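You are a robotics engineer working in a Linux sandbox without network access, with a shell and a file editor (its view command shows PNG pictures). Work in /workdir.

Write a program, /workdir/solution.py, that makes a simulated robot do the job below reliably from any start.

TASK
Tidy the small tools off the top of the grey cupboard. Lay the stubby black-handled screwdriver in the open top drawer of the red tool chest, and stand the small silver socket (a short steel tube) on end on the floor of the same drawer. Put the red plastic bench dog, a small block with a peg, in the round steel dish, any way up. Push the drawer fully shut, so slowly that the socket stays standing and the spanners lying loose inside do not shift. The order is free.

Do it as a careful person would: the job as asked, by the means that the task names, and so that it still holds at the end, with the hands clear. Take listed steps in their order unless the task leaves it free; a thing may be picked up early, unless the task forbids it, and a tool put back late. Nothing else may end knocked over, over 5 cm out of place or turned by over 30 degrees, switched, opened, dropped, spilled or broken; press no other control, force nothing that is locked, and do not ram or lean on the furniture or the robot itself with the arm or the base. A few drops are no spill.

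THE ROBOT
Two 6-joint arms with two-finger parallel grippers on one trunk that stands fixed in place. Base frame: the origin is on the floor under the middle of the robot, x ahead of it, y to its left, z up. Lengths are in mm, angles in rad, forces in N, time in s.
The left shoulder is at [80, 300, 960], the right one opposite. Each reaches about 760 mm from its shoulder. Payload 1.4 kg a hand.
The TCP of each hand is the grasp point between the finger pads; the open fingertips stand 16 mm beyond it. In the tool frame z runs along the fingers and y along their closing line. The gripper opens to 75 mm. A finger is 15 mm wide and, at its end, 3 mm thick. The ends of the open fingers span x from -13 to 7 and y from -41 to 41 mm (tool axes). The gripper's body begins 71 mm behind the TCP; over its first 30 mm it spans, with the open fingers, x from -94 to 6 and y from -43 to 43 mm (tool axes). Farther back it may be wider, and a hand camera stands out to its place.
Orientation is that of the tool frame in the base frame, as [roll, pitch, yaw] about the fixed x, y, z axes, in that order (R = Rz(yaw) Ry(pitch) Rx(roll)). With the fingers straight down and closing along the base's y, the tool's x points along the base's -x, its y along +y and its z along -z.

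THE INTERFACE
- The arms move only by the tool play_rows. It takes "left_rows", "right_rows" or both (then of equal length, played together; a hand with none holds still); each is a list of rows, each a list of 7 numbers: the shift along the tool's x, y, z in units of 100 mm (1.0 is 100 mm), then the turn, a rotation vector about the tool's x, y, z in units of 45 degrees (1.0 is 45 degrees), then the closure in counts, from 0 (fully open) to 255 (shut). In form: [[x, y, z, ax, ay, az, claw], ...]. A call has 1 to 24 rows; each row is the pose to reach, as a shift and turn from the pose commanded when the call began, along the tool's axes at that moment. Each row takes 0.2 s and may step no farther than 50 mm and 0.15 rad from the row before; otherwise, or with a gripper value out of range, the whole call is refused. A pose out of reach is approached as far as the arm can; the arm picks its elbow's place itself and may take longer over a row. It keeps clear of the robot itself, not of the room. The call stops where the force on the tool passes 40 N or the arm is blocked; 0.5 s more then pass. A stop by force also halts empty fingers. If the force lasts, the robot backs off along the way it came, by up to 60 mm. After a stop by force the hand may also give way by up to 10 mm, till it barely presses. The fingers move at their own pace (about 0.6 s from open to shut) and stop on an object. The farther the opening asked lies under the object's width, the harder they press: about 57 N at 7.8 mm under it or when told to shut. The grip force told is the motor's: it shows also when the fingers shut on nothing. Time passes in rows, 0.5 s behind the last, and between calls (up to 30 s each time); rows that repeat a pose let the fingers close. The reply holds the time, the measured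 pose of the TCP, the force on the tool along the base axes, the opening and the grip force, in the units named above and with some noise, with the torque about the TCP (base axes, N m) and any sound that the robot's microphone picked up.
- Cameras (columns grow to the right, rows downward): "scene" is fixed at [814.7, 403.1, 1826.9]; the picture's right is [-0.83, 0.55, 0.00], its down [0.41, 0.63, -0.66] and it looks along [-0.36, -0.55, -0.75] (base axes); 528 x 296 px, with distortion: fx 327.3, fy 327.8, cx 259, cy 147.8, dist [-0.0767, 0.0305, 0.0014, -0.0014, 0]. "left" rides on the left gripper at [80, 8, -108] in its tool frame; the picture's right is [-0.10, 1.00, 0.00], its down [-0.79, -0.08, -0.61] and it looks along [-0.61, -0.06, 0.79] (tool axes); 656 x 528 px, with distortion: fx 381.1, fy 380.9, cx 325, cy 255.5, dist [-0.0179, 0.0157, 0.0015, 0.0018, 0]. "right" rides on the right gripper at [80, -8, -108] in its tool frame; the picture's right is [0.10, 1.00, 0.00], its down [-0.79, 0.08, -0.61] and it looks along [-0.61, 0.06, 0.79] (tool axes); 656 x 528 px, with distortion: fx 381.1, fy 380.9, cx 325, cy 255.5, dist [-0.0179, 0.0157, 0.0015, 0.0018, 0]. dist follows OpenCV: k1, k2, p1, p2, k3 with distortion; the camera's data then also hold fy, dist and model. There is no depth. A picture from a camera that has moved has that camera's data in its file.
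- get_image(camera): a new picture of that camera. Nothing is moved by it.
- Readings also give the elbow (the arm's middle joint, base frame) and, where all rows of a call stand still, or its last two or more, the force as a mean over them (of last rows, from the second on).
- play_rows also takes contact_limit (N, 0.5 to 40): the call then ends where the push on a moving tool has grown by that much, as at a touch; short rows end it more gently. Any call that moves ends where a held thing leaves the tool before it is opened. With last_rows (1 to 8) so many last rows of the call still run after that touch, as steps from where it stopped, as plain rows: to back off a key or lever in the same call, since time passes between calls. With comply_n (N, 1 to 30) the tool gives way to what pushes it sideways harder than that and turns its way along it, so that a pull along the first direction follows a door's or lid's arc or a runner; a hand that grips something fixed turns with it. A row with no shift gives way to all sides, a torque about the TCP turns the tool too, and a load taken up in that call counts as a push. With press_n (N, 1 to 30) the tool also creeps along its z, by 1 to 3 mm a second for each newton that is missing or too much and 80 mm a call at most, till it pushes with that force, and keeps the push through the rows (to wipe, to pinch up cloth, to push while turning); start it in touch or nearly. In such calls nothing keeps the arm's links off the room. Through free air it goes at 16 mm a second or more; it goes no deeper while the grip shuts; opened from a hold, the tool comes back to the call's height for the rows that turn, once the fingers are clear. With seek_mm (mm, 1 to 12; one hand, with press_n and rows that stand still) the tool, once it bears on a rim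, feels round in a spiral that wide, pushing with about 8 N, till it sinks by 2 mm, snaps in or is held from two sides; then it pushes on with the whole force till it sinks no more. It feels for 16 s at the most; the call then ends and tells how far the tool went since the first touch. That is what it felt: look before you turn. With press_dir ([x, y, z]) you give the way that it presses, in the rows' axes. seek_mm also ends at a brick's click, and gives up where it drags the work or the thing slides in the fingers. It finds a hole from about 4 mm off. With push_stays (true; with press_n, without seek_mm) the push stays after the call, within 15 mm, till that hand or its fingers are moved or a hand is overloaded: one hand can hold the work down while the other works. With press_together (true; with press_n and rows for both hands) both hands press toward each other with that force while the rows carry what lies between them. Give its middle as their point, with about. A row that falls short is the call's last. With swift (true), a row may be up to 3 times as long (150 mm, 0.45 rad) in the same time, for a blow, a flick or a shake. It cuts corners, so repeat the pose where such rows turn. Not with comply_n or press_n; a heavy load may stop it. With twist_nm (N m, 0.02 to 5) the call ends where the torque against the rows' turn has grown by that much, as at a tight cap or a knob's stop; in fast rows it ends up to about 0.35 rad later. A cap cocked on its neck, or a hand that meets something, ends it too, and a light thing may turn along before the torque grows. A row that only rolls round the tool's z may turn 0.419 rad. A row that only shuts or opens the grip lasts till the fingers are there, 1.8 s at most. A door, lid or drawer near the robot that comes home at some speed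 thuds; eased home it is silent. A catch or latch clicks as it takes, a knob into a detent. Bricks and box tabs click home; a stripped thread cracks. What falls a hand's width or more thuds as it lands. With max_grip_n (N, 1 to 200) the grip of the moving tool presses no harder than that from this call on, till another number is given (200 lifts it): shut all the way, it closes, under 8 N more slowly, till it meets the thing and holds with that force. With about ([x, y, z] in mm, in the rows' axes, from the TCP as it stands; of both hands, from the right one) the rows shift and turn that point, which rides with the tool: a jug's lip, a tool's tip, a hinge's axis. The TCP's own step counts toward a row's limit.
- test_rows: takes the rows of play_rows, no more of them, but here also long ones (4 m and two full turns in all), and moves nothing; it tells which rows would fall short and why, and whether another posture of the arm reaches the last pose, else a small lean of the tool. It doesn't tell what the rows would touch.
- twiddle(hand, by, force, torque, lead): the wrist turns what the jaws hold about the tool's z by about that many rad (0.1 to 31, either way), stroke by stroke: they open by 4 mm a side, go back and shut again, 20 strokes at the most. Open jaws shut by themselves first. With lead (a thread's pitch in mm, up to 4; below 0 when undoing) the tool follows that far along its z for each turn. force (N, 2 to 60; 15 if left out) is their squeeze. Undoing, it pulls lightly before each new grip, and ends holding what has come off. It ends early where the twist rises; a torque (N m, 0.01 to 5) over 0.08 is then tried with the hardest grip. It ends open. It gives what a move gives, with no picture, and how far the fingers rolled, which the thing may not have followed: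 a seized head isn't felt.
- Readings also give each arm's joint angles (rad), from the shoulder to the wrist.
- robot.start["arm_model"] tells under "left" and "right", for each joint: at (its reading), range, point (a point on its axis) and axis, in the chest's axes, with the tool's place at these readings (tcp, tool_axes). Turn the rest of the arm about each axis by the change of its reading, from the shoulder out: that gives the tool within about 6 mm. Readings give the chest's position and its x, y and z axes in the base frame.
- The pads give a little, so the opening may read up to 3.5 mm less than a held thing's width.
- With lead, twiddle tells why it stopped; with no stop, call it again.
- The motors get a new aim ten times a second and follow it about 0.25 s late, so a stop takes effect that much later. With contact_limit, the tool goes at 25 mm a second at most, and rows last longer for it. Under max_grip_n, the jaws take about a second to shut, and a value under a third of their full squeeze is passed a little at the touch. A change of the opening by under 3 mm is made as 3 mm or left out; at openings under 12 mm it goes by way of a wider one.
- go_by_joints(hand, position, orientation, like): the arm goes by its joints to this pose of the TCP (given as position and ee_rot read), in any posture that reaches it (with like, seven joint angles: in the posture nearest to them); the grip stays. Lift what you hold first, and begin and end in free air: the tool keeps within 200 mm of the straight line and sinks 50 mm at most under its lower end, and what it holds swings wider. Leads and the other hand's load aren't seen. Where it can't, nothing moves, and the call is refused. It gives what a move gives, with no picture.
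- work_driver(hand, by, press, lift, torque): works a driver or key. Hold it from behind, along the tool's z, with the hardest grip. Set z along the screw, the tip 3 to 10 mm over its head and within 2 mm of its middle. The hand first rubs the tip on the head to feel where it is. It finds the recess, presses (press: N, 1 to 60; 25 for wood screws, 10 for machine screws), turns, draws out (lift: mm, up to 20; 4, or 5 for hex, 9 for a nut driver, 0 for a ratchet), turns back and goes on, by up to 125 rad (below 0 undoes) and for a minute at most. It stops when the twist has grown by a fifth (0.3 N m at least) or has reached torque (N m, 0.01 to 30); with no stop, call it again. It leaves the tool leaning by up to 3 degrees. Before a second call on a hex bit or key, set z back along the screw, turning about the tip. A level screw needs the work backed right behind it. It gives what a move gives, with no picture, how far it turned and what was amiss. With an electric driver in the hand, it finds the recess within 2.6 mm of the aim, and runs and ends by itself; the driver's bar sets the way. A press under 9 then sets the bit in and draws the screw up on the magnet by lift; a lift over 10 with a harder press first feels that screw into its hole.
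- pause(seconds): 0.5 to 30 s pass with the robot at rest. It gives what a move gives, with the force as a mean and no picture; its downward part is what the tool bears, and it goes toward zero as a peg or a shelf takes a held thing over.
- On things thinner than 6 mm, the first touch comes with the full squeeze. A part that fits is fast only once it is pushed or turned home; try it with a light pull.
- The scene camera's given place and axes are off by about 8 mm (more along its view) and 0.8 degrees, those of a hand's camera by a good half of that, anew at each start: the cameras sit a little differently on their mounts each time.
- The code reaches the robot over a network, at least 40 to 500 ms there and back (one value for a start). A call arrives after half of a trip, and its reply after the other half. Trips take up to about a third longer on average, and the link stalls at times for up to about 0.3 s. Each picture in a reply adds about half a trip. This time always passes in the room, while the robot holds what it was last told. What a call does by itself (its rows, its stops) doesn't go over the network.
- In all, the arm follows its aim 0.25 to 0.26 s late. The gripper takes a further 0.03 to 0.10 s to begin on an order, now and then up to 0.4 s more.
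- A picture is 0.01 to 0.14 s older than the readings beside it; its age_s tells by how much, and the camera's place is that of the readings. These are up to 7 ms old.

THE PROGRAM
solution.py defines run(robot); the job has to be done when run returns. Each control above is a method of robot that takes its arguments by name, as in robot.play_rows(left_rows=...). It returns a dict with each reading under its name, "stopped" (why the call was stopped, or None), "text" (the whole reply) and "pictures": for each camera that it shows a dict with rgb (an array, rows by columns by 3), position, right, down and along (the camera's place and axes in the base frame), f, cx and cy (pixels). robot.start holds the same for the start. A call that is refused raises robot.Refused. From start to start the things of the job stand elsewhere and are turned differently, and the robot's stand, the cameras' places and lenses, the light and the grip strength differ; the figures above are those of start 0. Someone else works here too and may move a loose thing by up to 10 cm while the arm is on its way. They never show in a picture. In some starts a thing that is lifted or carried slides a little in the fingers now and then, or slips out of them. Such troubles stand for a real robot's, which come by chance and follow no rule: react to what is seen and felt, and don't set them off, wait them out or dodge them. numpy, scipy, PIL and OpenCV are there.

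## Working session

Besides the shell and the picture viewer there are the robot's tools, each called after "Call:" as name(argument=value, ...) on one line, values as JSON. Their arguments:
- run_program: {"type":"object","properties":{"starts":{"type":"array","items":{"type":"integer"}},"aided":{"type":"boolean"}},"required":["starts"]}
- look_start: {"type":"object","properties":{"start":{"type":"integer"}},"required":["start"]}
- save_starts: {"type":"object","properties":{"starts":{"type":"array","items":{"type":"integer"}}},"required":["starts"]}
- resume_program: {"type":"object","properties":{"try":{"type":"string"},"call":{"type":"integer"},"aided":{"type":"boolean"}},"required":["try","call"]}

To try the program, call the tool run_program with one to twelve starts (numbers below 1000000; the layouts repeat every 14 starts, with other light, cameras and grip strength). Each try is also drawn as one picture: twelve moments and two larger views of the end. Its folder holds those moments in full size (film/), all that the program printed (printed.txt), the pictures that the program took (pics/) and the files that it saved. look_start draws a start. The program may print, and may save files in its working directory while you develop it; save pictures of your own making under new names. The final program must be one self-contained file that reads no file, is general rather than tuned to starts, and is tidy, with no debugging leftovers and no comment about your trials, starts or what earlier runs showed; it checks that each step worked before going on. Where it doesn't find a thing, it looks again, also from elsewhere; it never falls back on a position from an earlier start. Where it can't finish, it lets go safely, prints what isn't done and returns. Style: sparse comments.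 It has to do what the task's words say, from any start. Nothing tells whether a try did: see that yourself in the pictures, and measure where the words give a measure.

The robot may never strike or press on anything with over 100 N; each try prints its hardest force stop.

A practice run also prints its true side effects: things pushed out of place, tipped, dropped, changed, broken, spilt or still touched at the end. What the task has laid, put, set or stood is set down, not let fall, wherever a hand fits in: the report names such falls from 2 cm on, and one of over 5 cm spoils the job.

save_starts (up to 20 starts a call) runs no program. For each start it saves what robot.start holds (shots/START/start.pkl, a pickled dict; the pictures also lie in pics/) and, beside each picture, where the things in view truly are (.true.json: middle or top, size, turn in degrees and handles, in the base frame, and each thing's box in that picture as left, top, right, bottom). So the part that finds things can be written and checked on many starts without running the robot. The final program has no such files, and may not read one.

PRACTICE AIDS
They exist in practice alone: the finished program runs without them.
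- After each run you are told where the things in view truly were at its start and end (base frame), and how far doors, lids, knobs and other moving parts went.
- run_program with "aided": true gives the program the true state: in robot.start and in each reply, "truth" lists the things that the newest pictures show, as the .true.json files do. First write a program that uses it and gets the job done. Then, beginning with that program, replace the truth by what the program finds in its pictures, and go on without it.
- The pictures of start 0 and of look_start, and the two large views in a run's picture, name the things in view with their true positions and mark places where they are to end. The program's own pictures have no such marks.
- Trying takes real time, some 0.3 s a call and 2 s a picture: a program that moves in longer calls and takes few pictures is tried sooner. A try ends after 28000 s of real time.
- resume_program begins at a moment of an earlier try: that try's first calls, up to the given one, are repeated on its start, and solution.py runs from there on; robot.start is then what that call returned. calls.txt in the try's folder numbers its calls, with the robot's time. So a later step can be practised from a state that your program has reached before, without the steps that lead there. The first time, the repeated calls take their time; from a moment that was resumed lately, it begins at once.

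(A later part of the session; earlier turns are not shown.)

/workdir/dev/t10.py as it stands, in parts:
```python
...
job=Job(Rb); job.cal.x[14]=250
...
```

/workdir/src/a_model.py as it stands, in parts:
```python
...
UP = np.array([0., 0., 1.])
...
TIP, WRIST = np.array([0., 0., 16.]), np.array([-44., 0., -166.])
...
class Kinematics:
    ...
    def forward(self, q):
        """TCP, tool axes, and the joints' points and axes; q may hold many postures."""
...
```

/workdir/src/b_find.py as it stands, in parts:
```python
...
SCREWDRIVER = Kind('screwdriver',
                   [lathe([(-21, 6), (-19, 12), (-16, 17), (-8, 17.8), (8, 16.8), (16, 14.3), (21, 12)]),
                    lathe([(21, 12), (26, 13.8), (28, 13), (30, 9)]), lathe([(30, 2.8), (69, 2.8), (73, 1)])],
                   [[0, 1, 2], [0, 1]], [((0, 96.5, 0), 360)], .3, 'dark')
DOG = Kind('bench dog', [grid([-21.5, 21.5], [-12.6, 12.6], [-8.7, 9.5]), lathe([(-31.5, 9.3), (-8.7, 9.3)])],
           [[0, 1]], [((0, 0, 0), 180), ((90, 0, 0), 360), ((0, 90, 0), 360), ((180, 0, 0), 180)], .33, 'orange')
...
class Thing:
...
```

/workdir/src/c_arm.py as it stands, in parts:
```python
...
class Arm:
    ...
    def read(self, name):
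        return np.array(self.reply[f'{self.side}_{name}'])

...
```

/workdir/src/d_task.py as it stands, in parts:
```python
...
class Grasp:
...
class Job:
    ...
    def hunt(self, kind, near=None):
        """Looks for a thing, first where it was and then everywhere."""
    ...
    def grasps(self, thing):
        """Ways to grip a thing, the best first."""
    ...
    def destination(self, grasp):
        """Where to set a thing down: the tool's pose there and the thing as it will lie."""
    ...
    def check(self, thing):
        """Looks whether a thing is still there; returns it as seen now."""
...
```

```bash
cd /workdir; cat src/d_task.py; cat dev/hook.py; cat dev/build.sh
```

```text
X_AXIS, Y_AXIS = np.eye(3)[:2]
HOVER = 45.
SURVEY = [(-15, 320, 1075, 18, 0), (5, 345, 1100, 23, 0), (28, 360, 1130, 29, 0), (-42, 300, 1055, 13, 0),
          (-55, 230, 1060, 25, -30)]
SURVEY_MORE = [(-25, 290, 1045, 11, -25), (-62, 280, 1030, 6, 25), (-5, 400, 1110, 30, 20), (15, 300, 1080, 18, -20)]


def grip_sites(thing):
    """Where to grip: point, axis, whether to close across it (else along), width, most skew, most tilt, cost."""
    if thing.kind is SOCKET:
        return [((0, 0, z), UP, True, 18, 1, 0, 0) for z in ((8,), (-5, 5))[thing.rest]]
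    if thing.kind is SCREWDRIVER:
        return [((0, 0, 1), UP, True, 35, 31, 30, 0), ((0, 0, 50), UP, True, 5.6, 1, 60, 4)]
    return ([((x, 0, z), Y_AXIS, False, 25, 40, 30, abs(x) / 12 + z / 8) for x in (-16, -9, 0, 9, 16) for z in (0, 5)]
            + [((0, y, z), X_AXIS, False, 43, 22, 15, .7 + abs(y) / 8 + z / 8) for y in (-7, 0, 7) for z in (0, 5)]
            + [((0, 0, -22), UP, True, 18.6, 1, 15, 2)] * (thing.rest > 0))


class Grasp:
    def __init__(self, thing, p, R, width, gap, cost):
        self.thing, self.p, self.R, self.width, self.gap, self.cost = thing, p, R, width, gap, cost

    def following(self, thing):
        """The same grasp on the same thing, found a little elsewhere."""
        yaw = yaw_turn(thing.yaw - self.thing.yaw)
        return Grasp(thing, thing.p + yaw @ (self.p - self.thing.p), yaw @ self.R, self.width, self.gap, self.cost)

    def held_points(self):
        points = (self.thing.points()[::3] - self.p) @ self.R
        return np.c_[points, np.zeros(len(points))]


class Job:
    def __init__(self, robot):
        self.arm = Arm(robot, 'right')
        self.cal = self.arm.cal
        self.known, self.floor, self.held = {}, None, None

    # Looking

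    def hand(self, opening=None):
        points = hand_points(self.arm.opening if opening is None else opening, self.arm.side)
        return np.r_[points, self.held.held_points()] if self.held else points

    def room(self, without=None):
        loose = [thing.points() for kind, thing in self.known.items() if kind is not without]
        return Room(self.cal, loose + ([self.floor.points] if self.floor else []))

    def look(self):
        view = self.arm.picture()
        self.cal.register(view)
        seen(view, self.cal)  #dev
        return view

    def survey_views(self, poses):
        arm, views = self.arm, []
        for azimuth, radius, z, lean, roll in poses:
            p = np.r_[arm.kin.points[0, :2], z] + radius * yaw_turn(azimuth)[:, 0]
            arm.follow([arm.kin.inverse(p, tool_turn(azimuth, lean, roll), 0)[0]], 220)
            arm.reset_aim()
            views.append(arm.picture())
        return views

    def survey(self):
        self.arm.follow(self.arm.rise(self.arm.aim, 1020))
        views = self.survey_views(SURVEY)
        if not self.cal.locate(views):
            views += self.survey_views(SURVEY_MORE)
            if not self.cal.locate(views):
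                raise Failed('the furniture was not recognised')
        note('located', np.hstack(self.cal.quality), self.cal.x)  #dev
        for view in views: seen(view, self.cal)  #dev
        self.lens = views[0].mount_p, views[0].mount_R @ unit(np.array([0, -.36, 1]))
        self.map_floor(views[3:])
        for kind in (DISH, DOG, SCREWDRIVER, SOCKET):
            self.find(kind, views[:3], self.cells(kind, top_only=True), [0])

    def look_at(self, target, distance=300., side=0.):
        """Takes a picture of a place from as steeply above as the arm allows; side turns the viewpoint."""
        toward = np.degrees(np.arctan2(*(target - self.cal.base)[1::-1]))
        swing, lean, roll, far = grid([-30, -15, 0, 15, 30], range(-8, 56, 4), [-25, 0, 25], [0, 40, 80, 140]).T
        R = tool_turn(toward + swing, lean, roll)
        p = target - (R @ (self.lens[0] + np.outer(distance + far, self.lens[1]))[..., None])[..., 0]
        cost = np.abs(swing - side) / 15 + np.abs(lean - 8) / 15 + np.abs(roll) / 25 + far / 80
        points = self.hand() + [0, 0, 0, 15]
        for _, _, q in self.arm.choose(p, R, cost, points, self.room()):
            self.arm.travel(q, self.hand(), self.room())
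        return self.look()

    def map_floor(self, views=()):
        middle = (INSIDE_X - self.cal.travel + CHEST_X) / 2 + 20
        self.floor_views = [*views] + [self.look_at(np.array([middle, DRAWER_Y[1] - y, FLOOR_Z]), 330) for y in (170, 60)]
        self.floor = Floor(self.floor_views, self.cal.travel)
        seen_floor(self.floor)  #dev

    def cells(self, kind, top_only=False):
        """Points on everything that a thing may rest on."""
        cells = cells_in((TOP_X[0], 860), (TOP_Y[0], 280), TOP_Z)
        if kind is not DISH and DISH in self.known:
            dish = self.known[DISH].p * [1, 1, 0]
            cells = cells[np.linalg.norm((cells - dish)[:, :2], axis=1) > 62]
            if not top_only:
                cells = np.r_[cells, cells_in((-55, 55), (-55, 55), TOP_Z + DISH_FLOOR) + dish]
        if kind is DISH or top_only:
            return cells
        return np.r_[cells, cells_in((INSIDE_X - self.cal.travel, CHEST_X + 20), NEAR_HALF, FLOOR_Z)]

    def cells_near(self, kind, p, radius):
        cells = self.cells(kind)
        return cells[np.linalg.norm((cells - p)[:, :2], axis=1) < radius + 22]

    def find(self, kind, views, cells, rests=None):
        for other in self.known.values():
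            if other.kind not in (kind, DISH):
                cells = cells[np.linalg.norm((cells - other.p)[:, :2], axis=1) > 15]
        thing = search(views, kind, cells, rests)
        found(kind, thing, views)  #dev
        if thing and thing.score > kind.enough:
            self.known[kind] = thing
            return thing

    def hunt(self, kind, near=None):
        """Looks for a thing, first where it was and then everywhere."""
        self.known.pop(kind, None)
        if near is not None:
            views = []
            for side in (0, 30):
                views.append(self.look_at(near, 300, side))
                if self.find(kind, views, self.cells_near(kind, near, 130)):
                    return self.known[kind]
        middle = (INSIDE_X - self.cal.travel + CHEST_X) / 2 + 20
        places = [*grid([600], [-270, -120, 30, 170], [TOP_Z]), *grid([middle], [-520, -660], [FLOOR_Z]),
                  *grid([740], [-250, -50], [TOP_Z])]
        for place in sorted(places, key=lambda p: np.linalg.norm(p - (self.arm.pose()[0] if near is None else near))):
            views = [self.look_at(place, 320, side) for side in (-15, 15)]
            if self.find(kind, views, self.cells_near(kind, place, 140)):
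                return self.known[kind]
        raise Failed(f'the {kind.name} was not found')

    # Planning

    def grasps(self, thing):
        """Ways to grip a thing, the best first."""
        heading, tilt, lean = grid(range(0, 360, 15), np.arange(-60, 61, 7.5), range(-36, 73, 3)).T
        turns = yaw_turn(thing.yaw + heading) @ turn(np.outer(np.radians(tilt), X_AXIS)) @ tool_turn(0, lean)
        room, grasps = self.room(thing.kind), []
        sites = grip_sites(thing)
        for width in {site[3] for site in sites}:
            p, R, cost = [], [], []
            for point, axis, across, _, most_skew, most_tilt, extra in (s for s in sites if s[3] == width):
                skew = np.degrees(np.arccos(np.abs(turns[:, :, 1] @ thing.R @ axis).clip(0, 1)))
                skew = 90 - skew if across else skew
                k = (skew < most_skew + np.abs(tilt) / 8) & (np.abs(tilt) <= most_tilt)
                awkward = (skew[k] / 16) ** 2 + (tilt[k] / (most_tilt + 1)) ** 2 * 2 + ((lean[k] - 15) / 30) ** 2
                for depth in (0, 4, 8, 11):
                    p.append(thing.p + thing.R @ point - depth * turns[k, :, 2])
                    R.append(turns[k])
                    cost.append(extra + awkward + (depth / 8) ** 2)
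            p, R, cost = map(np.concatenate, (p, R, cost))
            for gap, extra in ((min(74, width + 30), 0), (width + 14, .7)):
                chosen = self.arm.choose(p, R, cost + extra, hand_points(gap, self.arm.side), room, (0, HOVER), 40)
                grasps += [Grasp(thing, p[i], R[i], width, gap, total) for total, i, _ in chosen]
        return sorted(grasps, key=lambda grasp: grasp.cost)

    def destination(self, grasp):
        """Where to set a thing down: the tool's pose there and the thing as it will lie."""
        thing, kind = grasp.thing, grasp.thing.kind
        rest, turns = thing.rest, [np.eye(3)]
        if kind is DOG:
            spots = grid(*[range(-32, 33, 8)] * 2, [0]) + np.r_[self.known[DISH].p[:2], TOP_Z + DISH_FLOOR]
        else:
            spots = grid(np.arange(INSIDE_X - self.cal.travel + 30, CHEST_X - 20, 12), np.arange(*NEAR_HALF, 12), [FLOOR_Z])
        model = Thing(kind, np.zeros(3), thing.yaw, rest)
        ground, model.p = spots[0, 2], model.height * UP
        i, j = grid(range(len(spots)), range(36)).astype(int).T
        yaws = yaw_turn(np.arange(36) * 10.)
        footprint = (model.points()[::5] @ np.swapaxes(yaws, 1, 2))[j] + spots[i, None]
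        if kind is DOG:
            room = 61 - np.linalg.norm(footprint[..., :2] - self.known[DISH].p[:2], axis=2).max(1)
        else:
            room = self.floor.room_at(footprint).min(1)
        for other in self.known.values():
            if other.kind not in (kind, DISH):
                room = np.minimum(room, cKDTree(other.points()).query(footprint, distance_upper_bound=60)[0].min(1) - 8)
        cost = np.where(room > 5, ((36 - room).clip(0) / 12) ** 2, np.inf)
        if kind is SCREWDRIVER:
            cost += np.sin(np.radians(thing.yaw + 10. * j)) ** 2 / 2
        R = (yaws @ grasp.R)[j]
        p = spots[i] + (yaws @ (model.p + grasp.p - thing.p))[j]
        for total, k, _ in self.arm.choose(p, R, cost, hand_points(grasp.width + 14, self.arm.side), self.room(kind), (0, 20)):
            note('destination', round(total, 2), spots[i[k]], 10 * j[k], round(room[k]))  #dev
            return p[k], R[k], Thing(kind, spots[i[k]] + model.p, thing.yaw + 10. * j[k], rest, ground)

    def plan(self, thing):
        tried = []
        for grasp in self.grasps(thing):
            if len(tried) < 8 and all(np.linalg.norm(grasp.R[2] - row) > .1 for row in tried):
                if self.destination(grasp):
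                    note('grasp', thing.kind.name, round(grasp.cost, 2), grasp.width, grasp.gap, grasp.R[2], (thing.p - grasp.p) @ grasp.R)  #dev
                    return grasp
                tried.append(grasp.R[2])
        raise Failed(f'the {thing.kind.name} is out of reach')

    # Handling

    def check(self, thing):
        """Looks whether a thing is still there; returns it as seen now."""
        view = self.look()
        now = refine([view], thing)
        found(thing.kind, now, [view])  #dev
        if now.score < thing.kind.enough + .1:
            now = self.find(thing.kind, [view], self.cells_near(thing.kind, thing.p, 30))
        if now:
            self.known[thing.kind] = now
        return now

    def pick(self, thing):
        """Grips and lifts a thing; returns False if it is no longer where it was seen."""
        arm, kind = self.arm, thing.kind
        grasp = self.plan(thing)
        hover = grasp.p - HOVER * grasp.R[:, 2]
        arm.travel(self.cal.joints(hover, grasp.R)[0], self.hand(), self.room())
        for back in (HOVER, 0, 0):
            if not back:
                arm.grip(grasp.gap)
                if not (arm.shift_to(grasp.p - 10 * grasp.R[:, 2], grasp.R) and arm.settle(grasp.p, grasp.R)):
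                    break
            now = self.check(grasp.thing)
            if not now or now.rest != thing.rest or np.linalg.norm(now.p - thing.p) > 20 or abs(now.yaw - thing.yaw) > 20:
                break
            grasp = grasp.following(now)
            miss = np.abs((grasp.p - arm.pose()[0]) @ grasp.R)
            note('miss', (grasp.p - arm.pose()[0]) @ grasp.R)  #dev
            if back:
                arm.shift_to(grasp.p - 32 * grasp.R[:, 2], grasp.R)
            elif (miss < [4, 2, 4]).all() or (arm.settle(grasp.p, grasp.R) and miss.max() < 6):
                p, R = arm.pose()
                arm.grip(0)
                self.held = Grasp(now, p + R[:, 1] * ((now.p + now.R @ [0, 0, 0] - p) @ R[:, 1]) * 0, R, grasp.width, grasp.gap, 0)
                del self.known[kind]
                note('gripped', arm.opening)  #dev
                arm.shift_to(p + 30 * UP, R, lever=40.)
                note('lifted', arm.opening)  #dev
                return True
        self.withdraw()
        return False

    def holding(self):
        width = self.held.width
        return .6 * width - 2.5 < self.arm.opening < width + 20

    def withdraw(self, back=HOVER):
        p, R = self.arm.pose()
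        self.arm.shift_to(p - back * R[:, 2], R, lever=40.)
        self.arm.grip(75)

    def set_down(self, p, R):
        """Lowers the held thing until the hand stops sinking."""
        arm = self.arm
        arm.shift_to(p + 18 * UP, R)
        arm.shift_to(p + 7 * UP, R, 40)
        stalled, steps = 0, []
        while stalled < 4 and arm.pose()[0][2] > p[2] - 9:
            now = arm.pose()[0]
            steps.append(arm.aim)
            if not arm.shift_to(now - 3 * UP, arm.pose()[1], 20):
                return
            sunk = now[2] - arm.pose()[0][2]
            stalled = stalled + 3 - sunk if sunk < 1.5 else 0
            note('down', (arm.pose()[0] - p).round(1), arm.read('force'))  #dev
        if stalled:
            arm.follow([steps[-2]], 20)

    def place(self):
        arm, grasp = self.arm, self.held
        p, R, thing = self.destination(grasp)
        self.look()  #dev
        above = arm.rise(self.cal.joints(p, R)[0], p[2] + 35)[-1]
        arm.travel(above, self.hand(), self.room())
        self.look()  #dev
        note('arrived', arm.opening)  #dev
        if not self.holding():
            return None
        self.set_down(p, R)
        self.look()  #dev
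        arm.grip(arm.opening + 16)
        self.held = None
        self.known[thing.kind] = thing
        p, R = arm.pose()
        arm.shift_to(p - 20 * R[:, 2], R, 40)
        arm.follow(arm.rise(arm.aim, p[2] + 60), 80)
        arm.grip(75)
        return thing

    def is_done(self, thing):
        if thing.kind is DOG:
            return np.linalg.norm((thing.p - self.known[DISH].p)[:2]) < 58
        return thing.ground == FLOOR_Z and thing.rest == 0

    def tidy(self, kind):
        for _ in range(7):
            thing = self.known.get(kind) or self.hunt(kind)
            if self.is_done(thing):
                return
            if not self.pick(thing):
                self.hunt(kind, thing.p)
                continue
            put = self.place() if self.holding() else None
            if not put:
                self.held = None
                self.arm.grip(75)
                self.hunt(kind, thing.p)
            elif not self.check(put):
                self.hunt(kind, put.p)
        raise Failed(f'the {kind.name} did not get to its place')

    def shut_drawer(self):
        arm, cal = self.arm, self.cal
        arm.grip(0)
        hand, room = self.hand(), self.room()
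        azimuth, lean, roll, y = grid(range(-60, 31, 15), range(15, 61, 5), range(-90, 91, 30), range(-500, -700, -30)).T
        R = tool_turn(azimuth, lean, roll)
        points = hand[:, :3] @ np.swapaxes(R, 1, 2)
        z = HANDLE_Z[0] + 9 - points[:, hand[:, 2] > 10, 2].mean(1)
        touching = points[..., 2] + z[:, None] < HANDLE_Z[1] + 3
        p = np.c_[HANDLE_X - np.where(touching, points[..., 0], -99).max(1), y, z]
        cost = np.abs(lean - 40) / 20 + np.abs(azimuth) / 60 + np.abs(y + 540) / 100 + (HANDLE_X - p[:, 0]) / 20
        room.boxes, room.loose = room.boxes[[0, 1, 5]], []
        for back in (-10, cal.travel / 2, cal.travel + 15):
            q, good = cal.joints(p - back * X_AXIS, R)
            cost += np.where(good & (room.clearance(hand, p - back * X_AXIS, R) > 8), 0, np.inf)
            cost += 4 * (.2 - np.minimum(q - arm.kin.low, arm.kin.high - q).min(1)).clip(0)
        k = cost.argmin()
        note('push', cost[k], azimuth[k], lean[k], roll[k], p[k], cal.travel)  #dev
        if not np.isfinite(cost[k]):
            raise Failed('the drawer is out of reach')
        home, R = p[k], R[k]
        arm.travel(arm.rise(q[k], FRONT_Z + 40)[-1], hand, self.room())
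        start = home - (cal.travel + 15) * X_AXIS
        arm.shift_to(start + 15 * UP, R)
        arm.settle(start, R, 2)
        for _ in range(40):
            left = home[0] - arm.pose()[0][0]
            step = min(50, left - 25) if left > 32 else 6
            arm.shift_to(home - (left - step) * X_AXIS, R, 30 if step > 6 else 12)
            moved = left - home[0] + arm.pose()[0][0]
            note('push', (arm.pose()[0] - home).round(1), arm.read('force'), arm.reply['text'].split('\n')[-1][:80] if 'sound' in arm.reply['text'] else '')  #dev
            if left < 12 and moved < 1.5 and abs(arm.read('force')[0]) > 28 or left < -12:
                break
        arm.shift_to(home - 40 * X_AXIS, R)
        arm.follow(arm.rise(arm.aim, 1020))
        arm.grip(75)


def run(robot):
    job = Job(robot)
    try:
        job.survey()
        for kind in (SCREWDRIVER, SOCKET, DOG):
            job.tidy(kind)
        job.shut_drawer()
    except Failed as reason:
        print('Not done:', reason)


import pickle, time, traceback
np.set_printoptions(suppress=True, linewidth=220, precision=2)
DEV = dict(log=[], n=0, t=0, truth={}, t0=time.time())
TRUE = {'socket': 'thirteen millimetre socket', 'screwdriver': 'stubby screwdriver', 'bench dog': 'bench dog', 'dish': 'steel parts dish'}
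def note(*a):
    print(f"[{DEV['n']} {DEV['t']:.0f}s cpu{time.process_time():.0f}]", *a, file=open('notes.txt', 'a'))
def _show(v): return np.ascontiguousarray(np.uint8((v.rgb[..., ::-1] / 255) ** .7 * 255))
def _dots(im, uv, col, r=12):
    for w in uv[np.isfinite(uv).all(-1)]:
        if np.abs(w).max() < 3000: cv2.circle(im, np.int32(w * 16), r, col, -1, cv2.LINE_AA, 4)
def seen(v, cal):
    v.n = getattr(v, 'n', DEV['n'])
    d = dict(v.__dict__); d['rgb'] = d['grey'] = d['clear'] = None; d['cache'] = {}
    DEV['log'].append(dict(tag='view', view=d, cal={k: x for k, x in cal.__dict__.items() if k != 'kin'}))
def seen_floor(F):
    cv2.imwrite(f"floor{DEV['n']}.jpg", np.uint8(F.room.clip(0, 50) * 5))
def found(kind, th, views):
    s = ''
    if th is not None:
        T = DEV['truth']; t = T.get(TRUE[kind.name])
        if t and 'o' in DEV:
            p = np.array(t['centre']) - DEV['o']
            c = th.p + th.R @ {'screwdriver': [0, 0, 25.5], 'bench dog': [0, 0, -11]}.get(kind.name, [0, 0, 0])
            s = f"err {(c - p).round(1)} tilt {t.get('tilt')}"
        v = views[-1]; im = _show(v); o = outline(v, th)
        if o: _dots(im, v.pixels(o[0]), (0, 255, 0), 10)
        cv2.imwrite(f"found{DEV['n']:03d}_{kind.name[:4]}.jpg", im)
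    note('found', kind.name, *([] if th is None else [f'{th.score:.2f}', th.p.round(1), f'yaw {th.yaw:.0f} rest {th.rest}', s]))
class Spy:
    def __init__(s, robot):
        s.robot, s.start, s.Refused = robot, robot.start, robot.Refused; s.keep('start', {}, robot.start)
    def keep(s, name, kw, r):
        d = dict(r); d['pictures'] = {k: {a: b for a, b in v.items() if a != 'rgb'} for k, v in d.get('pictures', {}).items()}
        DEV['log'].append(dict(d, tag=name, kw=kw, n=DEV['n'])); DEV['t'] = r.get('time', DEV['t'])
        for t in r.get('truth', []):
            DEV['truth'][t['name']] = t
            if t['name'] == 'top tool chest drawer' and 'o' not in DEV: h = t['handles'][0]; DEV['o'] = np.array([h[0] - 206, h[1] + 750, 0.])
        for line in r.get('text', '').split('\n'):
            if name != 'start' and any(w in line.lower() for w in ('sound', 'thud', 'click', 'left the', 'slip', 'heard')): note('TEXT', line[:200])
    def __getattr__(s, name):
        def call(**kw):
            r = getattr(s.robot, name)(**kw); DEV['n'] += 1; s.keep(name, kw, r); return r
        return call
_picture = Arm.picture
def _pic(self):
    v = _picture(self); v.n = DEV['n']; return v
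Arm.picture = _pic
_run = run
def run(robot):
    try: _run(Spy(robot))
    except Exception: print(traceback.format_exc()[-900:])
    finally: note('end'); pickle.dump(DEV['log'], open('log.pkl', 'wb'))
cd /workdir
if [ "$1" = final ]; then cat src/[a-d]_*.py | grep -v '#dev$' > solution.py; else cat src/[a-d]_*.py dev/hook.py $1 > solution.py; fi
python3 -m py_compile solution.py
```

```bash
cd /workdir; sh dev/build.sh; ls; cat dev/off.py; cat dev/mont.py; cat dev/t10.py
```

```text
__pycache__
dev
pics
runs
shots
solution.py
src
start0
import sys,pickle,glob,time
sys.path.insert(0,'/workdir/dev')
from mont import mont
import cam as _cam
for _f in sorted(glob.glob('/workdir/src/[ab]_*.py')): exec(compile(open(_f).read(),_f,'exec'))
np.set_printoptions(suppress=True,linewidth=200,precision=2)
def getviews(run,side='right'):
    L=_cam.load(run); T=_cam.things(L); o=_cam.offset(T); V=[]; last=dict(T)
    for d in L:
        for t in d.get('truth',[]): last[t['name']]=t
        if d['tag']=='look' and side in d['pictures']:
            r=d['prev']
            v=View(d['pictures'][side],np.array(r[side+'_joint angles'])[Kinematics.JOINTS],r[side+'_opening'],np.array(r[side+'_position']),Rotation.from_euler('xyz',r[side+'_ee_rot']).as_matrix())
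            v.T=dict(last); V.append(v)
    return L,T,o,V,Calibration(Kinematics(L[0],side))
RUNS=['003_start0','003_start3','003_start6','003_start12']+[f'006_start{i}' for i in (15,16,18,19,21,22,23,24)]
def show(v,gamma=.7): return np.ascontiguousarray(np.uint8((v.rgb[...,::-1]/255)**gamma*255))
def dots(im,uv,col=(0,255,0),r=12):
    for w in uv[np.isfinite(uv).all(-1)]:
        if np.abs(w).max()<3000: cv2.circle(im,np.int32(w*16),r,col,-1,cv2.LINE_AA,4)
def lines(v,cal):
    im=show(v)
    for ax,pt,(lo,hi),ch,b,mv in EDGES:
        P=np.tile(np.array(pt,float),(80,1)); P[:,ax]=np.linspace(lo,hi,80); P[:,0]-=mv*cal.travel; dots(im,v.project(P),(0,255,0) if ch==0 else (255,255,0))
    cv2.drawContours(im,cv2.findContours(np.uint8(v.clear),cv2.RETR_LIST,1)[0],-1,(255,0,255))
    return im
def loadC(f='/tmp/C.pkl'):
    out=[]
    for r,T,o,V,c,k in pickle.load(open(f,'rb')):
        cal=Calibration.__new__(Calibration); cal.__dict__=c; cal.kin=Kinematics.__new__(Kinematics); cal.kin.__dict__=k; W=[]
        for d in V: v=View.__new__(View); v.__dict__=d; W.append(v)
        out.append((r,T,o,W,cal))
    return out
def wake(v):
    w=View.__new__(View); w.__dict__=dict(v.__dict__); w.rgb=v.rgb.astype('f4'); w.grey=w.rgb.mean(2); w.clear=np.float32(v.clear); w.cache=dict(v.cache); return w
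NAMES={'thirteen millimetre socket':SOCKET,'stubby screwdriver':SCREWDRIVER,'bench dog':DOG,'steel parts dish':DISH}
def truthing(T,name,o):
    t=T[name]; k=NAMES[name]; p=np.array(t['centre'])-o
    if k is SCREWDRIVER: p=p-25.5*np.array([np.cos(np.radians(t['yaw'])),np.sin(np.radians(t['yaw'])),0]); p[2]=916.5
    if k is DOG: p[2]+=11
    return Thing(k,p,t['yaw'] if k.rests[0][1] else 0)
def draw(im,v,th,col=(0,255,0),r=8):
    s=outline(v,th)
    if s: dots(im,v.pixels(s[0]),col,r)
def crop(v,th,half,things=(),size=200):
    uv=v.project(th.p); dist=np.linalg.norm(th.p-v.p); s=size/2/(half*381/dist)
    A=np.array([[s,0,size/2-s*uv[0]],[0,s,size/2-s*uv[1]]]); im=cv2.warpAffine(show(v),A,(size,size),flags=cv2.INTER_CUBIC)
    for t,col in zip(things,((0,255,0),(255,0,255),(0,255,255))):
        o=outline(v,t)
        if o: dots(im,v.pixels(o[0])@A[:,:2].T+A[:,2],col,12)
    return im
import sys,cv2,numpy as np,os
def mont(ims,cols,out,scale=1,labels=None):
    ims=[cv2.resize(i,None,fx=scale,fy=scale,interpolation=cv2.INTER_AREA if scale<1 else cv2.INTER_CUBIC) if scale!=1 else i.copy() for i in ims]
    h=max(i.shape[0] for i in ims); w=max(i.shape[1] for i in ims)
    rows=-(-len(ims)//cols); M=np.zeros((rows*h,cols*w,3),'uint8')
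    for k,i in enumerate(ims):
        if i.ndim==2: i=np.dstack([i]*3)
        i=np.ascontiguousarray(i)
        if labels: cv2.putText(i,str(labels[k]),(3,14),0,.5,(0,255,255),1)
        M[k//cols*h:k//cols*h+i.shape[0],k%cols*w:k%cols*w+i.shape[1]]=i
    cv2.imwrite(out,M)
if __name__=='__main__':
    fs=sys.argv[3:]
    mont([cv2.imread(f) for f in fs],int(sys.argv[1]),'/tmp/m.png',float(sys.argv[2]),[f.split('/')[-3][:12]+' '+os.path.basename(f)[:-4] for f in fs])
import sys,time,glob,pickle
sys.path.insert(0,'/workdir/dev'); import cam as _cam
exec(open('/workdir/solution.py').read())
def note(*a): print(*a)
L=_cam.load('006_start15')
class Rb: start=L[0]
job=Job(Rb); job.cal.x[14]=250
class Fl:
    points=np.zeros((0,3))
    def room_at(s,p): return np.minimum(np.minimum(p[...,0]-258,-450-p[...,1]),p[...,1]+686).clip(0)
job.floor=Fl(); job.known[DISH]=Thing(DISH,np.array([610,60,921.]))
for th in (Thing(SOCKET,np.array([540,-200,914.])),Thing(SCREWDRIVER,np.array([650,-200,917.8]),100),Thing(SCREWDRIVER,np.array([720,-200,917.8]),100),Thing(SCREWDRIVER,np.array([650,-200,917.8]),10),Thing(DOG,np.array([756,-67,931.5]),-156),Thing(DOG,np.array([704,-25,912.6]),30,1)):
    t=time.time()
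    try: job.plan(th)
    except Failed as e: print(e)
    print(round(time.time()-t,1))
```

Call:
run_program(starts=[0], aided=true)

```text
start 0: the program ran to its end; ended at 217 s after 95 calls; force stops 0; side effects: none; picture: runs/007_start0/film.png
truly, at the start (base frame, mm): thirteen millimetre socket middle [519.0, -277.0, 914.0], turned -14.0 degrees; stubby screwdriver middle [676.0, -233.0, 916.0], turned 27.0 degrees; bench dog middle [522.0, -202.0, 920.0], turned -118.0 degrees; steel parts dish middle [587.0, -10.0, 921.0], turned 1.0 degrees; top tool chest drawer middle [369.0, -750.0, 872.0], slid to 250.0 (shut 0.0, open 375.0); ten millimetre spanner middle [317.0, -506.0, 855.0], turned -36.0 degrees; measuring jug middle [671.0, 240.0, 972.0], turned -120.0 degrees; twelve millimetre spanner middle [409.0, -700.0, 856.0], turned -179.0 degrees; fourteen millimetre spanner middle [409.0, -785.0, 856.0], turned -180.0 degrees; seventeen millimetre spanner middle [409.0, -870.0, 857.0], turned 178.0 degrees; left cupboard door middle [507.0, 195.0, 470.0], turned to 0.0 degrees (shut 0.0, open 105.0)
truly, at the end (base frame, mm): thirteen millimetre socket middle [519.0, -277.0, 914.0], turned -14.0 degrees; stubby screwdriver middle [429.0, -615.0, 869.0], turned -44.0 degrees; bench dog middle [522.0, -202.0, 920.0], turned -118.0 degrees; steel parts dish middle [587.0, -10.0, 921.0], turned 1.0 degrees; top tool chest drawer middle [369.0, -750.0, 872.0], slid to 250.0 (shut 0.0, open 375.0); ten millimetre spanner middle [317.0, -506.0, 855.0], turned -36.0 degrees; measuring jug middle [671.0, 240.0, 972.0], turned -120.0 degrees; funnel middle [853.0, 50.0, 962.0], turned 180.0 degrees; bottom left parts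 cabinet drawer middle [863.0, 6.0, 1229.0], slid to 0.0 (shut 0.0, open 125.0); motor oil bottle middle [828.0, 300.0, 1011.0], turned -90.0 degrees; lid middle [828.0, 300.0, 1115.0], turned -90.0 degrees; third left parts cabinet drawer middle [863.0, 6.0, 1302.0], slid to 0.0 (shut 0.0, open 125.0); left cupboard door middle [507.0, 195.0, 470.0], turned to 0.0 degrees (shut 0.0, open 105.0)
truly, parts that move: top tool chest drawer slides from 0 (shut) to 375 (open) mm: 250 at the start, 250 to 250 on the way, 250 at the end; left cupboard door turns from 0 (shut) to 105 (open) degrees: 0 at the start, 0 to 0 on the way, 0 at the end; second tool chest drawer slides from 0 (shut) to 375 (open) mm: 0 at the start, 0 to 0 on the way, 0 at the end; bottom left parts cabinet drawer slides from 0 (shut) to 125 (open) mm: 0 at the start, 0 to 0 on the way, 0 at the end; third left parts cabinet drawer slides from 0 (shut) to 125 (open) mm: 0 at the start, 0 to 0 on the way, 0 at the end; second second parts cabinet drawer slides from 0 (shut) to 125 (open) mm: 0 at the start, 0 to 0 on the way, 0 at the end; second left parts cabinet drawer slides from 0 (shut) to 125 (open) mm: 0 at the start, 0 to 0 on the way, 0 at the end; bottom third parts cabinet drawer slides from 0 (shut) to 125 (open) mm: 0 at the start, 0 to 0 on the way, 0 at the end
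Not done: the screwdriver was not found
```

```bash
cd /workdir; cat runs/007_start0/notes.txt | cut -c1-200; ls runs/007_start0 runs/007_start0/pics | head -80
```

```text
[12 20s cpu3] located [  0.36 126.55 258.18 471.32] [  0.41   0.02   0.15   2.09   1.59  -0.88   0.51  -0.02  -0.09   0.09  -0.46   9.13   1.17   0.07 249.91]
[12 20s cpu3] travel 0 16.0
[14 26s cpu3] travel 0 16.0
[16 29s cpu6] found dish 0.37 [586.  -12.6 917.2] yaw 0 rest 0 err [-1.  -2.6 -3.8] tilt 0
[16 29s cpu7] found bench dog 0.62 [ 522.  -202.7  931.9] yaw 61 rest 0 err [ 0.  -0.7  0.9] tilt 0
[16 29s cpu14] found screwdriver 0.63 [ 652.  -245.4  915.8] yaw 27 rest 0 err [-1.5 -0.9 -3. ] tilt 0
[16 29s cpu15] found socket 0.55 [ 519.1 -277.3  913.3] yaw 0 rest 0 err [ 0.1 -0.3 -0.7] tilt 0
[16 29s cpu20] destination 0.26 [ 407.87 -600.    852.  ] 290 34
[16 29s cpu20] grasp screwdriver 1.63 35 65 [-0.54  0.   -0.84] [ 0.77 -0.    7.36]
[16 29s cpu20] travel 1000 6.1
[19 53s cpu20] found screwdriver 0.58 [ 657.6 -243.   916.3] yaw 27 rest 0 err [ 4.2  1.5 -2.5] tilt 0
[19 53s cpu20] miss [-12.25   0.1   40.93]
[26 65s cpu21] found screwdriver 0.49 [ 660.2 -240.3  914.2] yaw 25 rest 0 err [ 7.2  3.4 -4.7] tilt 0
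[26 65s cpu21] miss [-7.53 -0.26  6.04]
[35 77s cpu21] found screwdriver 0.46 [ 658.6 -244.5  914.2] yaw 27 rest 0 err [ 5.1 -0.  -4.7] tilt 0
[35 77s cpu21] miss [-0.83 -4.95  0.81]
[39 83s cpu21] gripped 34.9
[40 86s cpu21] lifted 34.9
[40 86s cpu22] destination 0.26 [ 407.82 -600.    852.  ] 290 34
[41 86s cpu22] travel 1025 9.5
[44 96s cpu22] arrived 34.9
[47 101s cpu22] down [ 0.2 -0.5  5. ] [-0.3  0.3  1.6]
[48 103s cpu22] down [-0.4  0.   2.2] [ 0.6 -0.1  1.1]
[49 104s cpu22] down [-0.2 -0.2 -1.4] [0.6 1.  0.5]
[50 106s cpu22] down [-0.1 -0.2 -4.3] [-0.4 -0.4  0.9]
[51 107s cpu22] down [ 0.2 -0.4 -4.5] [0.6 0.3 3.6]
[52 109s cpu22] down [ 0.1 -0.3 -4.9] [ 0.1 -1.   4.5]
[59 119s cpu23] found screwdriver 0.18 [ 409.9 -598.6  869.2] yaw 318 rest 0 err [-0.2 -0.6 -2.6] tilt 0
[59 119s cpu23] found screwdriver 0.18 [ 414.1 -602.3  867.6] yaw 313 rest 0 err [ 2.4 -5.8 -4.2] tilt 0
[59 119s cpu24] travel 0 16.0
[61 124s cpu27] found screwdriver 0.27 [ 476.2 -757.4  869.7] yaw 282 rest 0 err [  52.4 -167.2   -2.2] tilt 0
[61 124s cpu27] travel 0 16.0
[63 130s cpu34] found screwdriver 0.27 [ 346.7 -701.5  868.6] yaw -4 rest 0 err [-57.  -88.2  -3.3] tilt 0
[63 130s cpu34] travel 0 16.0
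[65 141s cpu34] travel 0 16.0
[67 145s cpu41] found screwdriver 0.27 [ 346.8 -700.6  868.2] yaw 357 rest 0 err [-56.9 -86.9  -3.7] tilt 0
[67 145s cpu41] travel 0 16.0
[69 155s cpu41] travel 0 16.0
[71 158s cpu47] found screwdriver 0.22 [ 408.7 -596.   869.8] yaw 316 rest 0 err [-2.1  1.4 -2.1] tilt 0
[71 158s cpu47] travel 0 16.0
[73 169s cpu48] travel 0 16.0
[75 173s cpu48] found screwdriver 0.24 [ 526.9 -202.   921.4] yaw 40 rest 0 err [117.3 429.3  49.6] tilt 0
[75 173s cpu48] travel 0 16.0
[77 177s cpu49] travel 0 16.0
[79 181s cpu49] found screwdriver 0.13 [ 623.8 -361.9  918.6] yaw 354 rest 0 err [220.  250.5  46.8] tilt 0
[79 181s cpu49] travel 0 16.0
[81 185s cpu50] travel 0 16.0
[83 189s cpu52] found screwdriver 0.25 [563.7  41.  933.2] yaw 27 rest 0 err [157.3 667.5  61.3] tilt 0
[83 189s cpu52] travel 0 16.0
[85 194s cpu52] travel 0 16.0
[87 197s cpu54] found screwdriver 0.23 [851.1   4.6 918.7] yaw 159 rest 0 err [398.4 628.7  46.8] tilt 0
[87 197s cpu54] travel 0 16.0
[89 203s cpu54] travel 0 16.0
[91 207s cpu57] found screwdriver 0.21 [615.2  68.9 916.8] yaw 2 rest 0 err [211.5 684.8  44.9] tilt 0
[91 207s cpu57] travel 0 16.0
[93 213s cpu58] travel 0 16.0
[95 217s cpu59] found screwdriver 0.20 [569.8  17.9 930.8] yaw 315 rest 0 err [158.7 615.   58.9] tilt 0
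[95 217s cpu59] end
runs/007_start0:
calls.txt
film
film.png
floor16.jpg
found016_benc.jpg
found016_dish.jpg
found016_scre.jpg
found016_sock.jpg
found019_scre.jpg
found026_scre.jpg
found035_scre.jpg
found059_scre.jpg
found061_scre.jpg
found063_scre.jpg
found067_scre.jpg
found071_scre.jpg
found075_scre.jpg
found079_scre.jpg
found083_scre.jpg
found087_scre.jpg
found091_scre.jpg
found095_scre.jpg
log.pkl
notes.txt
pics
printed.txt
solution.py

runs/007_start0/pics:
000_left.json
000_left.png
000_right.json
000_right.png
000_scene.json
000_scene.png
005_right.json
005_right.png
007_right.json
007_right.png
010_right.json
010_right.png
012_right.json
012_right.png
015_right.json
015_right.png
018_right.json
018_right.png
020_right.json
020_right.png
024_right.json
024_right.png
033_right.json
033_right.png
044_right.json
044_right.png
052_right.json
052_right.png
056_right.json
056_right.png
069_right.json
069_right.png
075_right.json
075_right.png
078_right.json
078_right.png
080_right.json
080_right.png
084_right.json
084_right.png
086_right.json
086_right.png
089_right.json
089_right.png
091_right.json
091_right.png
094_right.json
094_right.png
096_right.json
096_right.png
```

View /workdir/runs/007_start0/film.png

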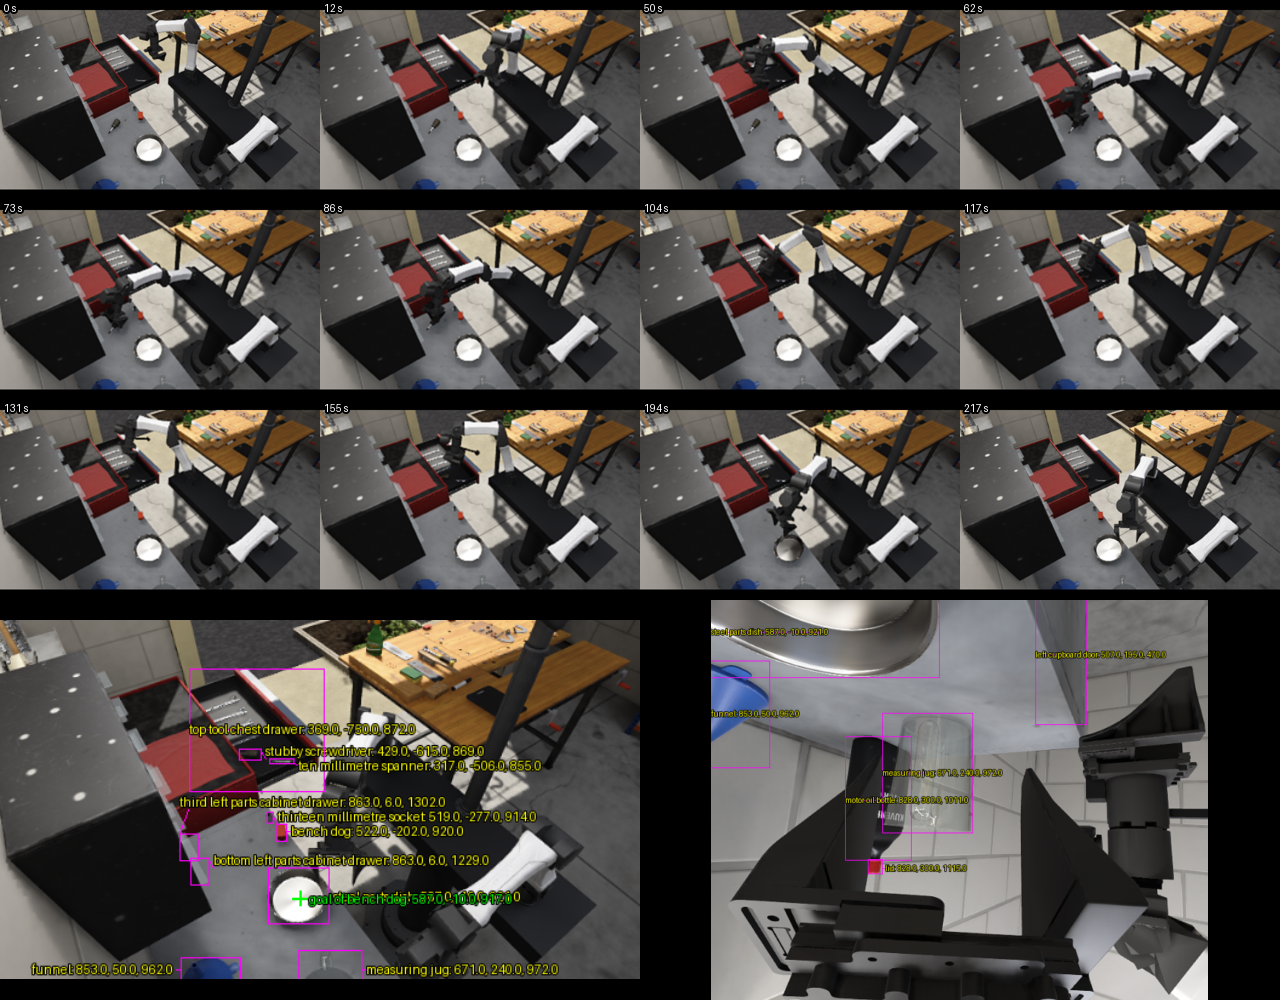

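```bash
cd /workdir/runs/007_start0; python3 ../../dev/mont.py 3 .8 $PWD/found019_scre.jpg $PWD/found026_scre.jpg $PWD/found035_scre.jpg $PWD/pics/056_right.png $PWD/found059_scre.jpg $PWD/found071_scre.jpg; head -30 calls.txt | cut -c1-150; ls pics/*.png | wc -l
```

```text
1 1.5 s play_rows
2 5.5 s play_rows
3 6.6 s go_by_joints
4 6.9 s get_image
5 9.2 s play_rows
6 9.6 s get_image
7 12.1 s play_rows
8 12.4 s get_image
9 17.1 s play_rows
10 17.4 s get_image
11 20.0 s play_rows
12 20.4 s get_image
13 26.4 s play_rows
14 26.7 s get_image
15 29.2 s play_rows
16 29.5 s get_image
17 49.8 s play_rows
18 53.2 s play_rows
19 53.6 s get_image
20 55.7 s play_rows
21 57.5 s play_rows
22 60.2 s play_rows
23 61.9 s play_rows
24 63.4 s play_rows
25 64.8 s play_rows
26 65.1 s get_image
27 67.0 s play_rows
28 68.3 s play_rows
29 69.7 s play_rows
30 71.3 s play_rows
35
```

View /tmp/m.png

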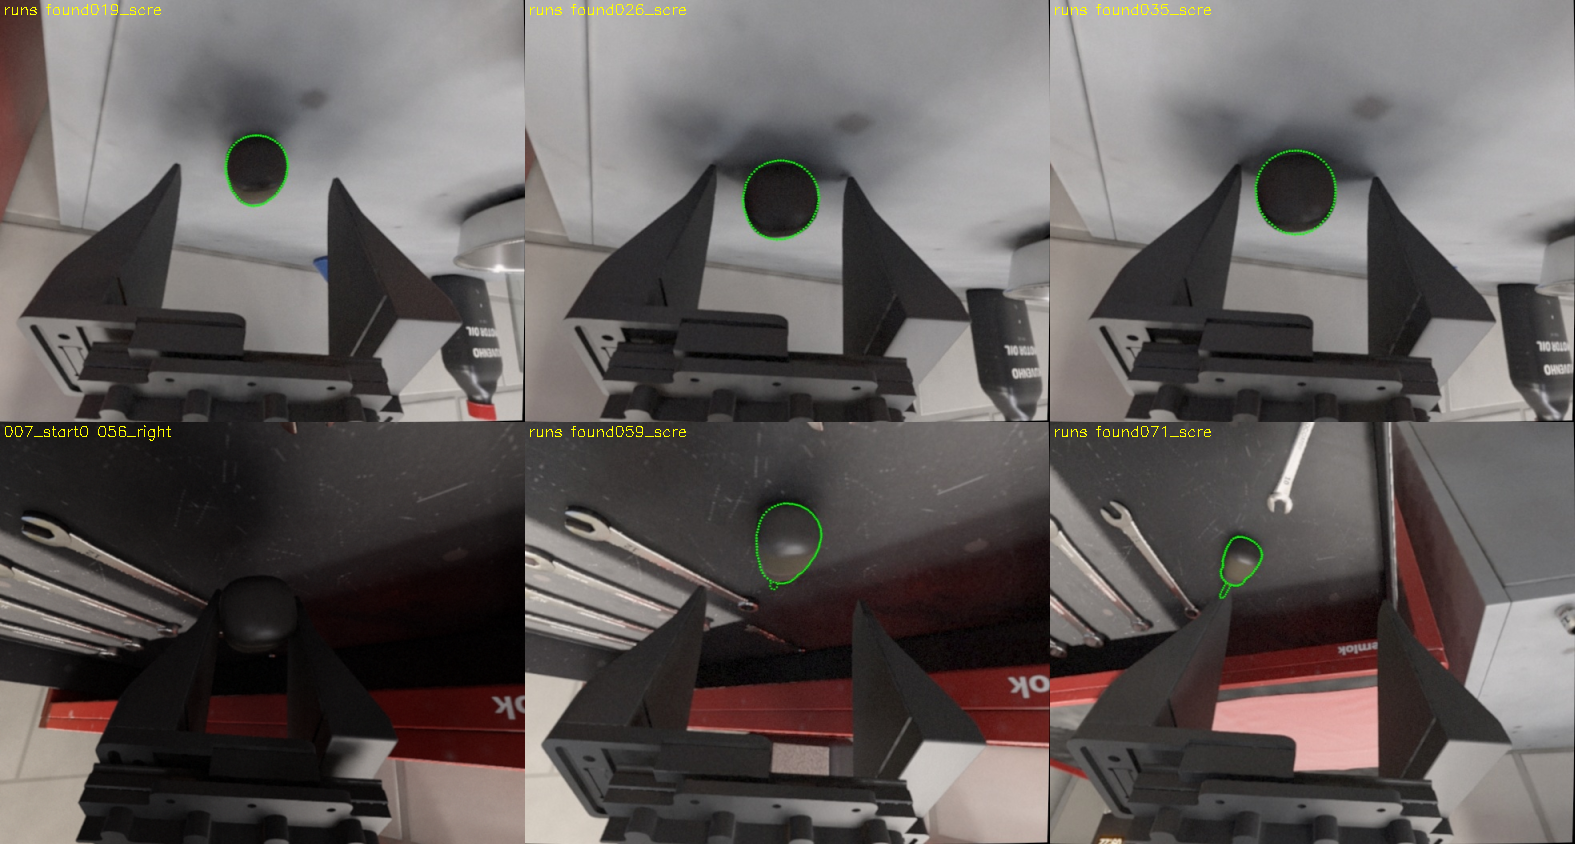

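```bash
cd /workdir; cat > /tmp/a.py <<'E'
exec(open('/workdir/dev/t10.py').read().split('for th in')[0])
k=job.arm.kin
print(k.points, k.low, k.high, k.at)
for e in (.36,.4,.5):
    q=np.array([0,1.,e,.3,1.57,0]); p,R,P,A=k.forward(q); print(e,np.linalg.norm(p+R@WRIST-job.cal.base-45*UP), (P-p)@R)
for th in (Thing(DOG,np.array([756,-67,931.5]),-156),Thing(DOG,np.array([704,-25,912.6]),30,1)):
    t=time.time(); G=job.grasps(th); print(len(G),time.time()-t)
    for g in G[:40:8]: print(round(g.cost,2),g.width,g.gap,g.R[2],(th.p-g.p)@g.R, job.destination(g) is not None)
E
python3 /tmp/a.py
```

```text
[[  60.  -300.1  919.2]
 [  80.  -300.   960.1]
 [ 116.4 -299.8 1221.6]
 [ 349.4 -298.8 1124.9]
 [ 389.  -298.6 1051. ]
 [ 349.6 -298.6 1015.6]] [-2.55 -1.51  0.36 -1.51  0.06 -2.03] [2.99 2.03 3.02 1.51 3.08 2.03] [ 0.    0.14  2.07  0.94  1.56 -0.01]
0.36 594.600127934673 [[ 290.19    0.43 -681.43]
 [ 247.67    0.43 -665.15]
 [  85.76    0.29 -456.6 ]
 [ -43.96    0.04 -240.24]
 [ -83.45   -0.   -166.28]
 [ -43.99   -0.04 -130.94]]
0.4 593.3590412606355 [[ 299.02    0.42 -673.07]
 [ 255.88    0.42 -658.51]
 [  85.76    0.29 -456.6 ]
 [ -43.96    0.04 -240.24]
 [ -83.45   -0.   -166.28]
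 [ -43.99   -0.04 -130.94]]
0.5 589.223922653572 [[ 319.56    0.4  -650.7 ]
 [ 275.19    0.4  -640.52]
 [  85.76    0.29 -456.6 ]
 [ -43.96    0.04 -240.24]
 [ -83.45   -0.   -166.28]
 [ -43.99   -0.04 -130.94]]
80 6.506479024887085
7.36 25 55 [-0.89  0.   -0.45] [-2.81  0.   27.53] False
destination 5.33 [618.  68. 914.] 50 25
8.57 25 55 [-0.89  0.   -0.45] [-2.56  4.14 27.04] True
8.9 25 55 [-0.8  -0.38 -0.46] [-6.35 -3.83 18.18] False
destination 5.33 [618.  68. 914.] 50 25
9.27 25 39 [-0.89  0.   -0.45] [-2.56  4.14 27.04] True
9.58 25 39 [-0.8  -0.38 -0.46] [-6.35 -3.83 22.18] False
0 0.13815808296203613
```

```bash
cd /workdir; python3 - <<'E'
import re
f='src/d_task.py'; s=open(f).read()
s=s.replace("""            + [((0, 0, -22), UP, True, 18.6, 1, 15, 2)] * (thing.rest > 0))""","""            + [((0, 0, -22), UP, True, 18.6, 1, 15, 2), ((0, 0, -11), UP, False, 41, 20, 15, 2)] * (thing.rest > 0))""")
s=s.replace("Grasp(now, p + R[:, 1] * ((now.p + now.R @ [0, 0, 0] - p) @ R[:, 1]) * 0, R, grasp.width, grasp.gap, 0)","Grasp(now, p, R, grasp.width, grasp.gap, 0)")
s=s.replace("""            elif not self.check(put):
                self.hunt(kind, put.p)""","""            elif not self.check(put):
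                if kind is SCREWDRIVER: self.known[kind] = put; continue
                self.hunt(kind, put.p)""")
open(f,'w').write(s)
E
sh dev/build.sh
```

```text
(no output)
```

Call:
run_program(starts=[0], aided=true)

```text
start 0: the program ran to its end; ended at 157 s after 75 calls; force stops 0; side effects: none; picture: runs/008_start0/film.png
truly, at the start (base frame, mm): thirteen millimetre socket middle [519.0, -277.0, 914.0], turned -14.0 degrees; stubby screwdriver middle [676.0, -233.0, 916.0], turned 27.0 degrees; bench dog middle [522.0, -202.0, 920.0], turned -118.0 degrees; steel parts dish middle [587.0, -10.0, 921.0], turned 1.0 degrees; top tool chest drawer middle [369.0, -750.0, 872.0], slid to 250.0 (shut 0.0, open 375.0); ten millimetre spanner middle [317.0, -506.0, 855.0], turned -36.0 degrees; measuring jug middle [671.0, 240.0, 972.0], turned -120.0 degrees; twelve millimetre spanner middle [409.0, -700.0, 856.0], turned -179.0 degrees; fourteen millimetre spanner middle [409.0, -785.0, 856.0], turned -180.0 degrees; seventeen millimetre spanner middle [409.0, -870.0, 857.0], turned 178.0 degrees; left cupboard door middle [507.0, 195.0, 470.0], turned to 0.0 degrees (shut 0.0, open 105.0)
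truly, at the end (base frame, mm): thirteen millimetre socket middle [327.0, -622.0, 866.0], turned -67.0 degrees; top tool chest drawer inside top [459.0, -750.0, 852.0], turned -90.0 degrees; stubby screwdriver middle [420.0, -614.0, 869.0], turned -41.0 degrees; bench dog middle [522.0, -202.0, 920.0], turned -118.0 degrees; steel parts dish middle [587.0, -10.0, 921.0], turned 1.0 degrees; top tool chest drawer middle [369.0, -750.0, 872.0], slid to 250.0 (shut 0.0, open 375.0); ten millimetre spanner middle [317.0, -506.0, 855.0], turned -36.0 degrees; twelve millimetre spanner middle [409.0, -700.0, 856.0], turned -179.0 degrees; fourteen millimetre spanner middle [409.0, -785.0, 856.0], turned -180.0 degrees; seventeen millimetre spanner middle [409.0, -870.0, 857.0], turned 178.0 degrees; measuring jug middle [671.0, 240.0, 972.0], turned -120.0 degrees; nineteen millimetre spanner middle [409.0, -955.0, 857.0], turned -177.0 degrees; shop towel middle [677.0, -601.0, 961.0], its own corners [[814.0, -446.0, 961.0], [533.0, -463.0, 961.0], [545.0, -747.0, 962.0], [826.0, -730.0, 961.0]], 100% lying open; left cupboard door middle [507.0, 195.0, 470.0], turned to 0.0 degrees (shut 0.0, open 105.0)
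truly, parts that move: top tool chest drawer slides from 0 (shut) to 375 (open) mm: 250 at the start, 250 to 250 on the way, 250 at the end; left cupboard door turns from 0 (shut) to 105 (open) degrees: 0 at the start, 0 to 0 on the way, 0 at the end; second tool chest drawer slides from 0 (shut) to 375 (open) mm: 0 at the start, 0 to 0 on the way, 0 at the end; bottom left parts cabinet drawer slides from 0 (shut) to 125 (open) mm: 0 at the start, 0 to 0 on the way, 0 at the end
Not done: the bench dog is out of reach
```

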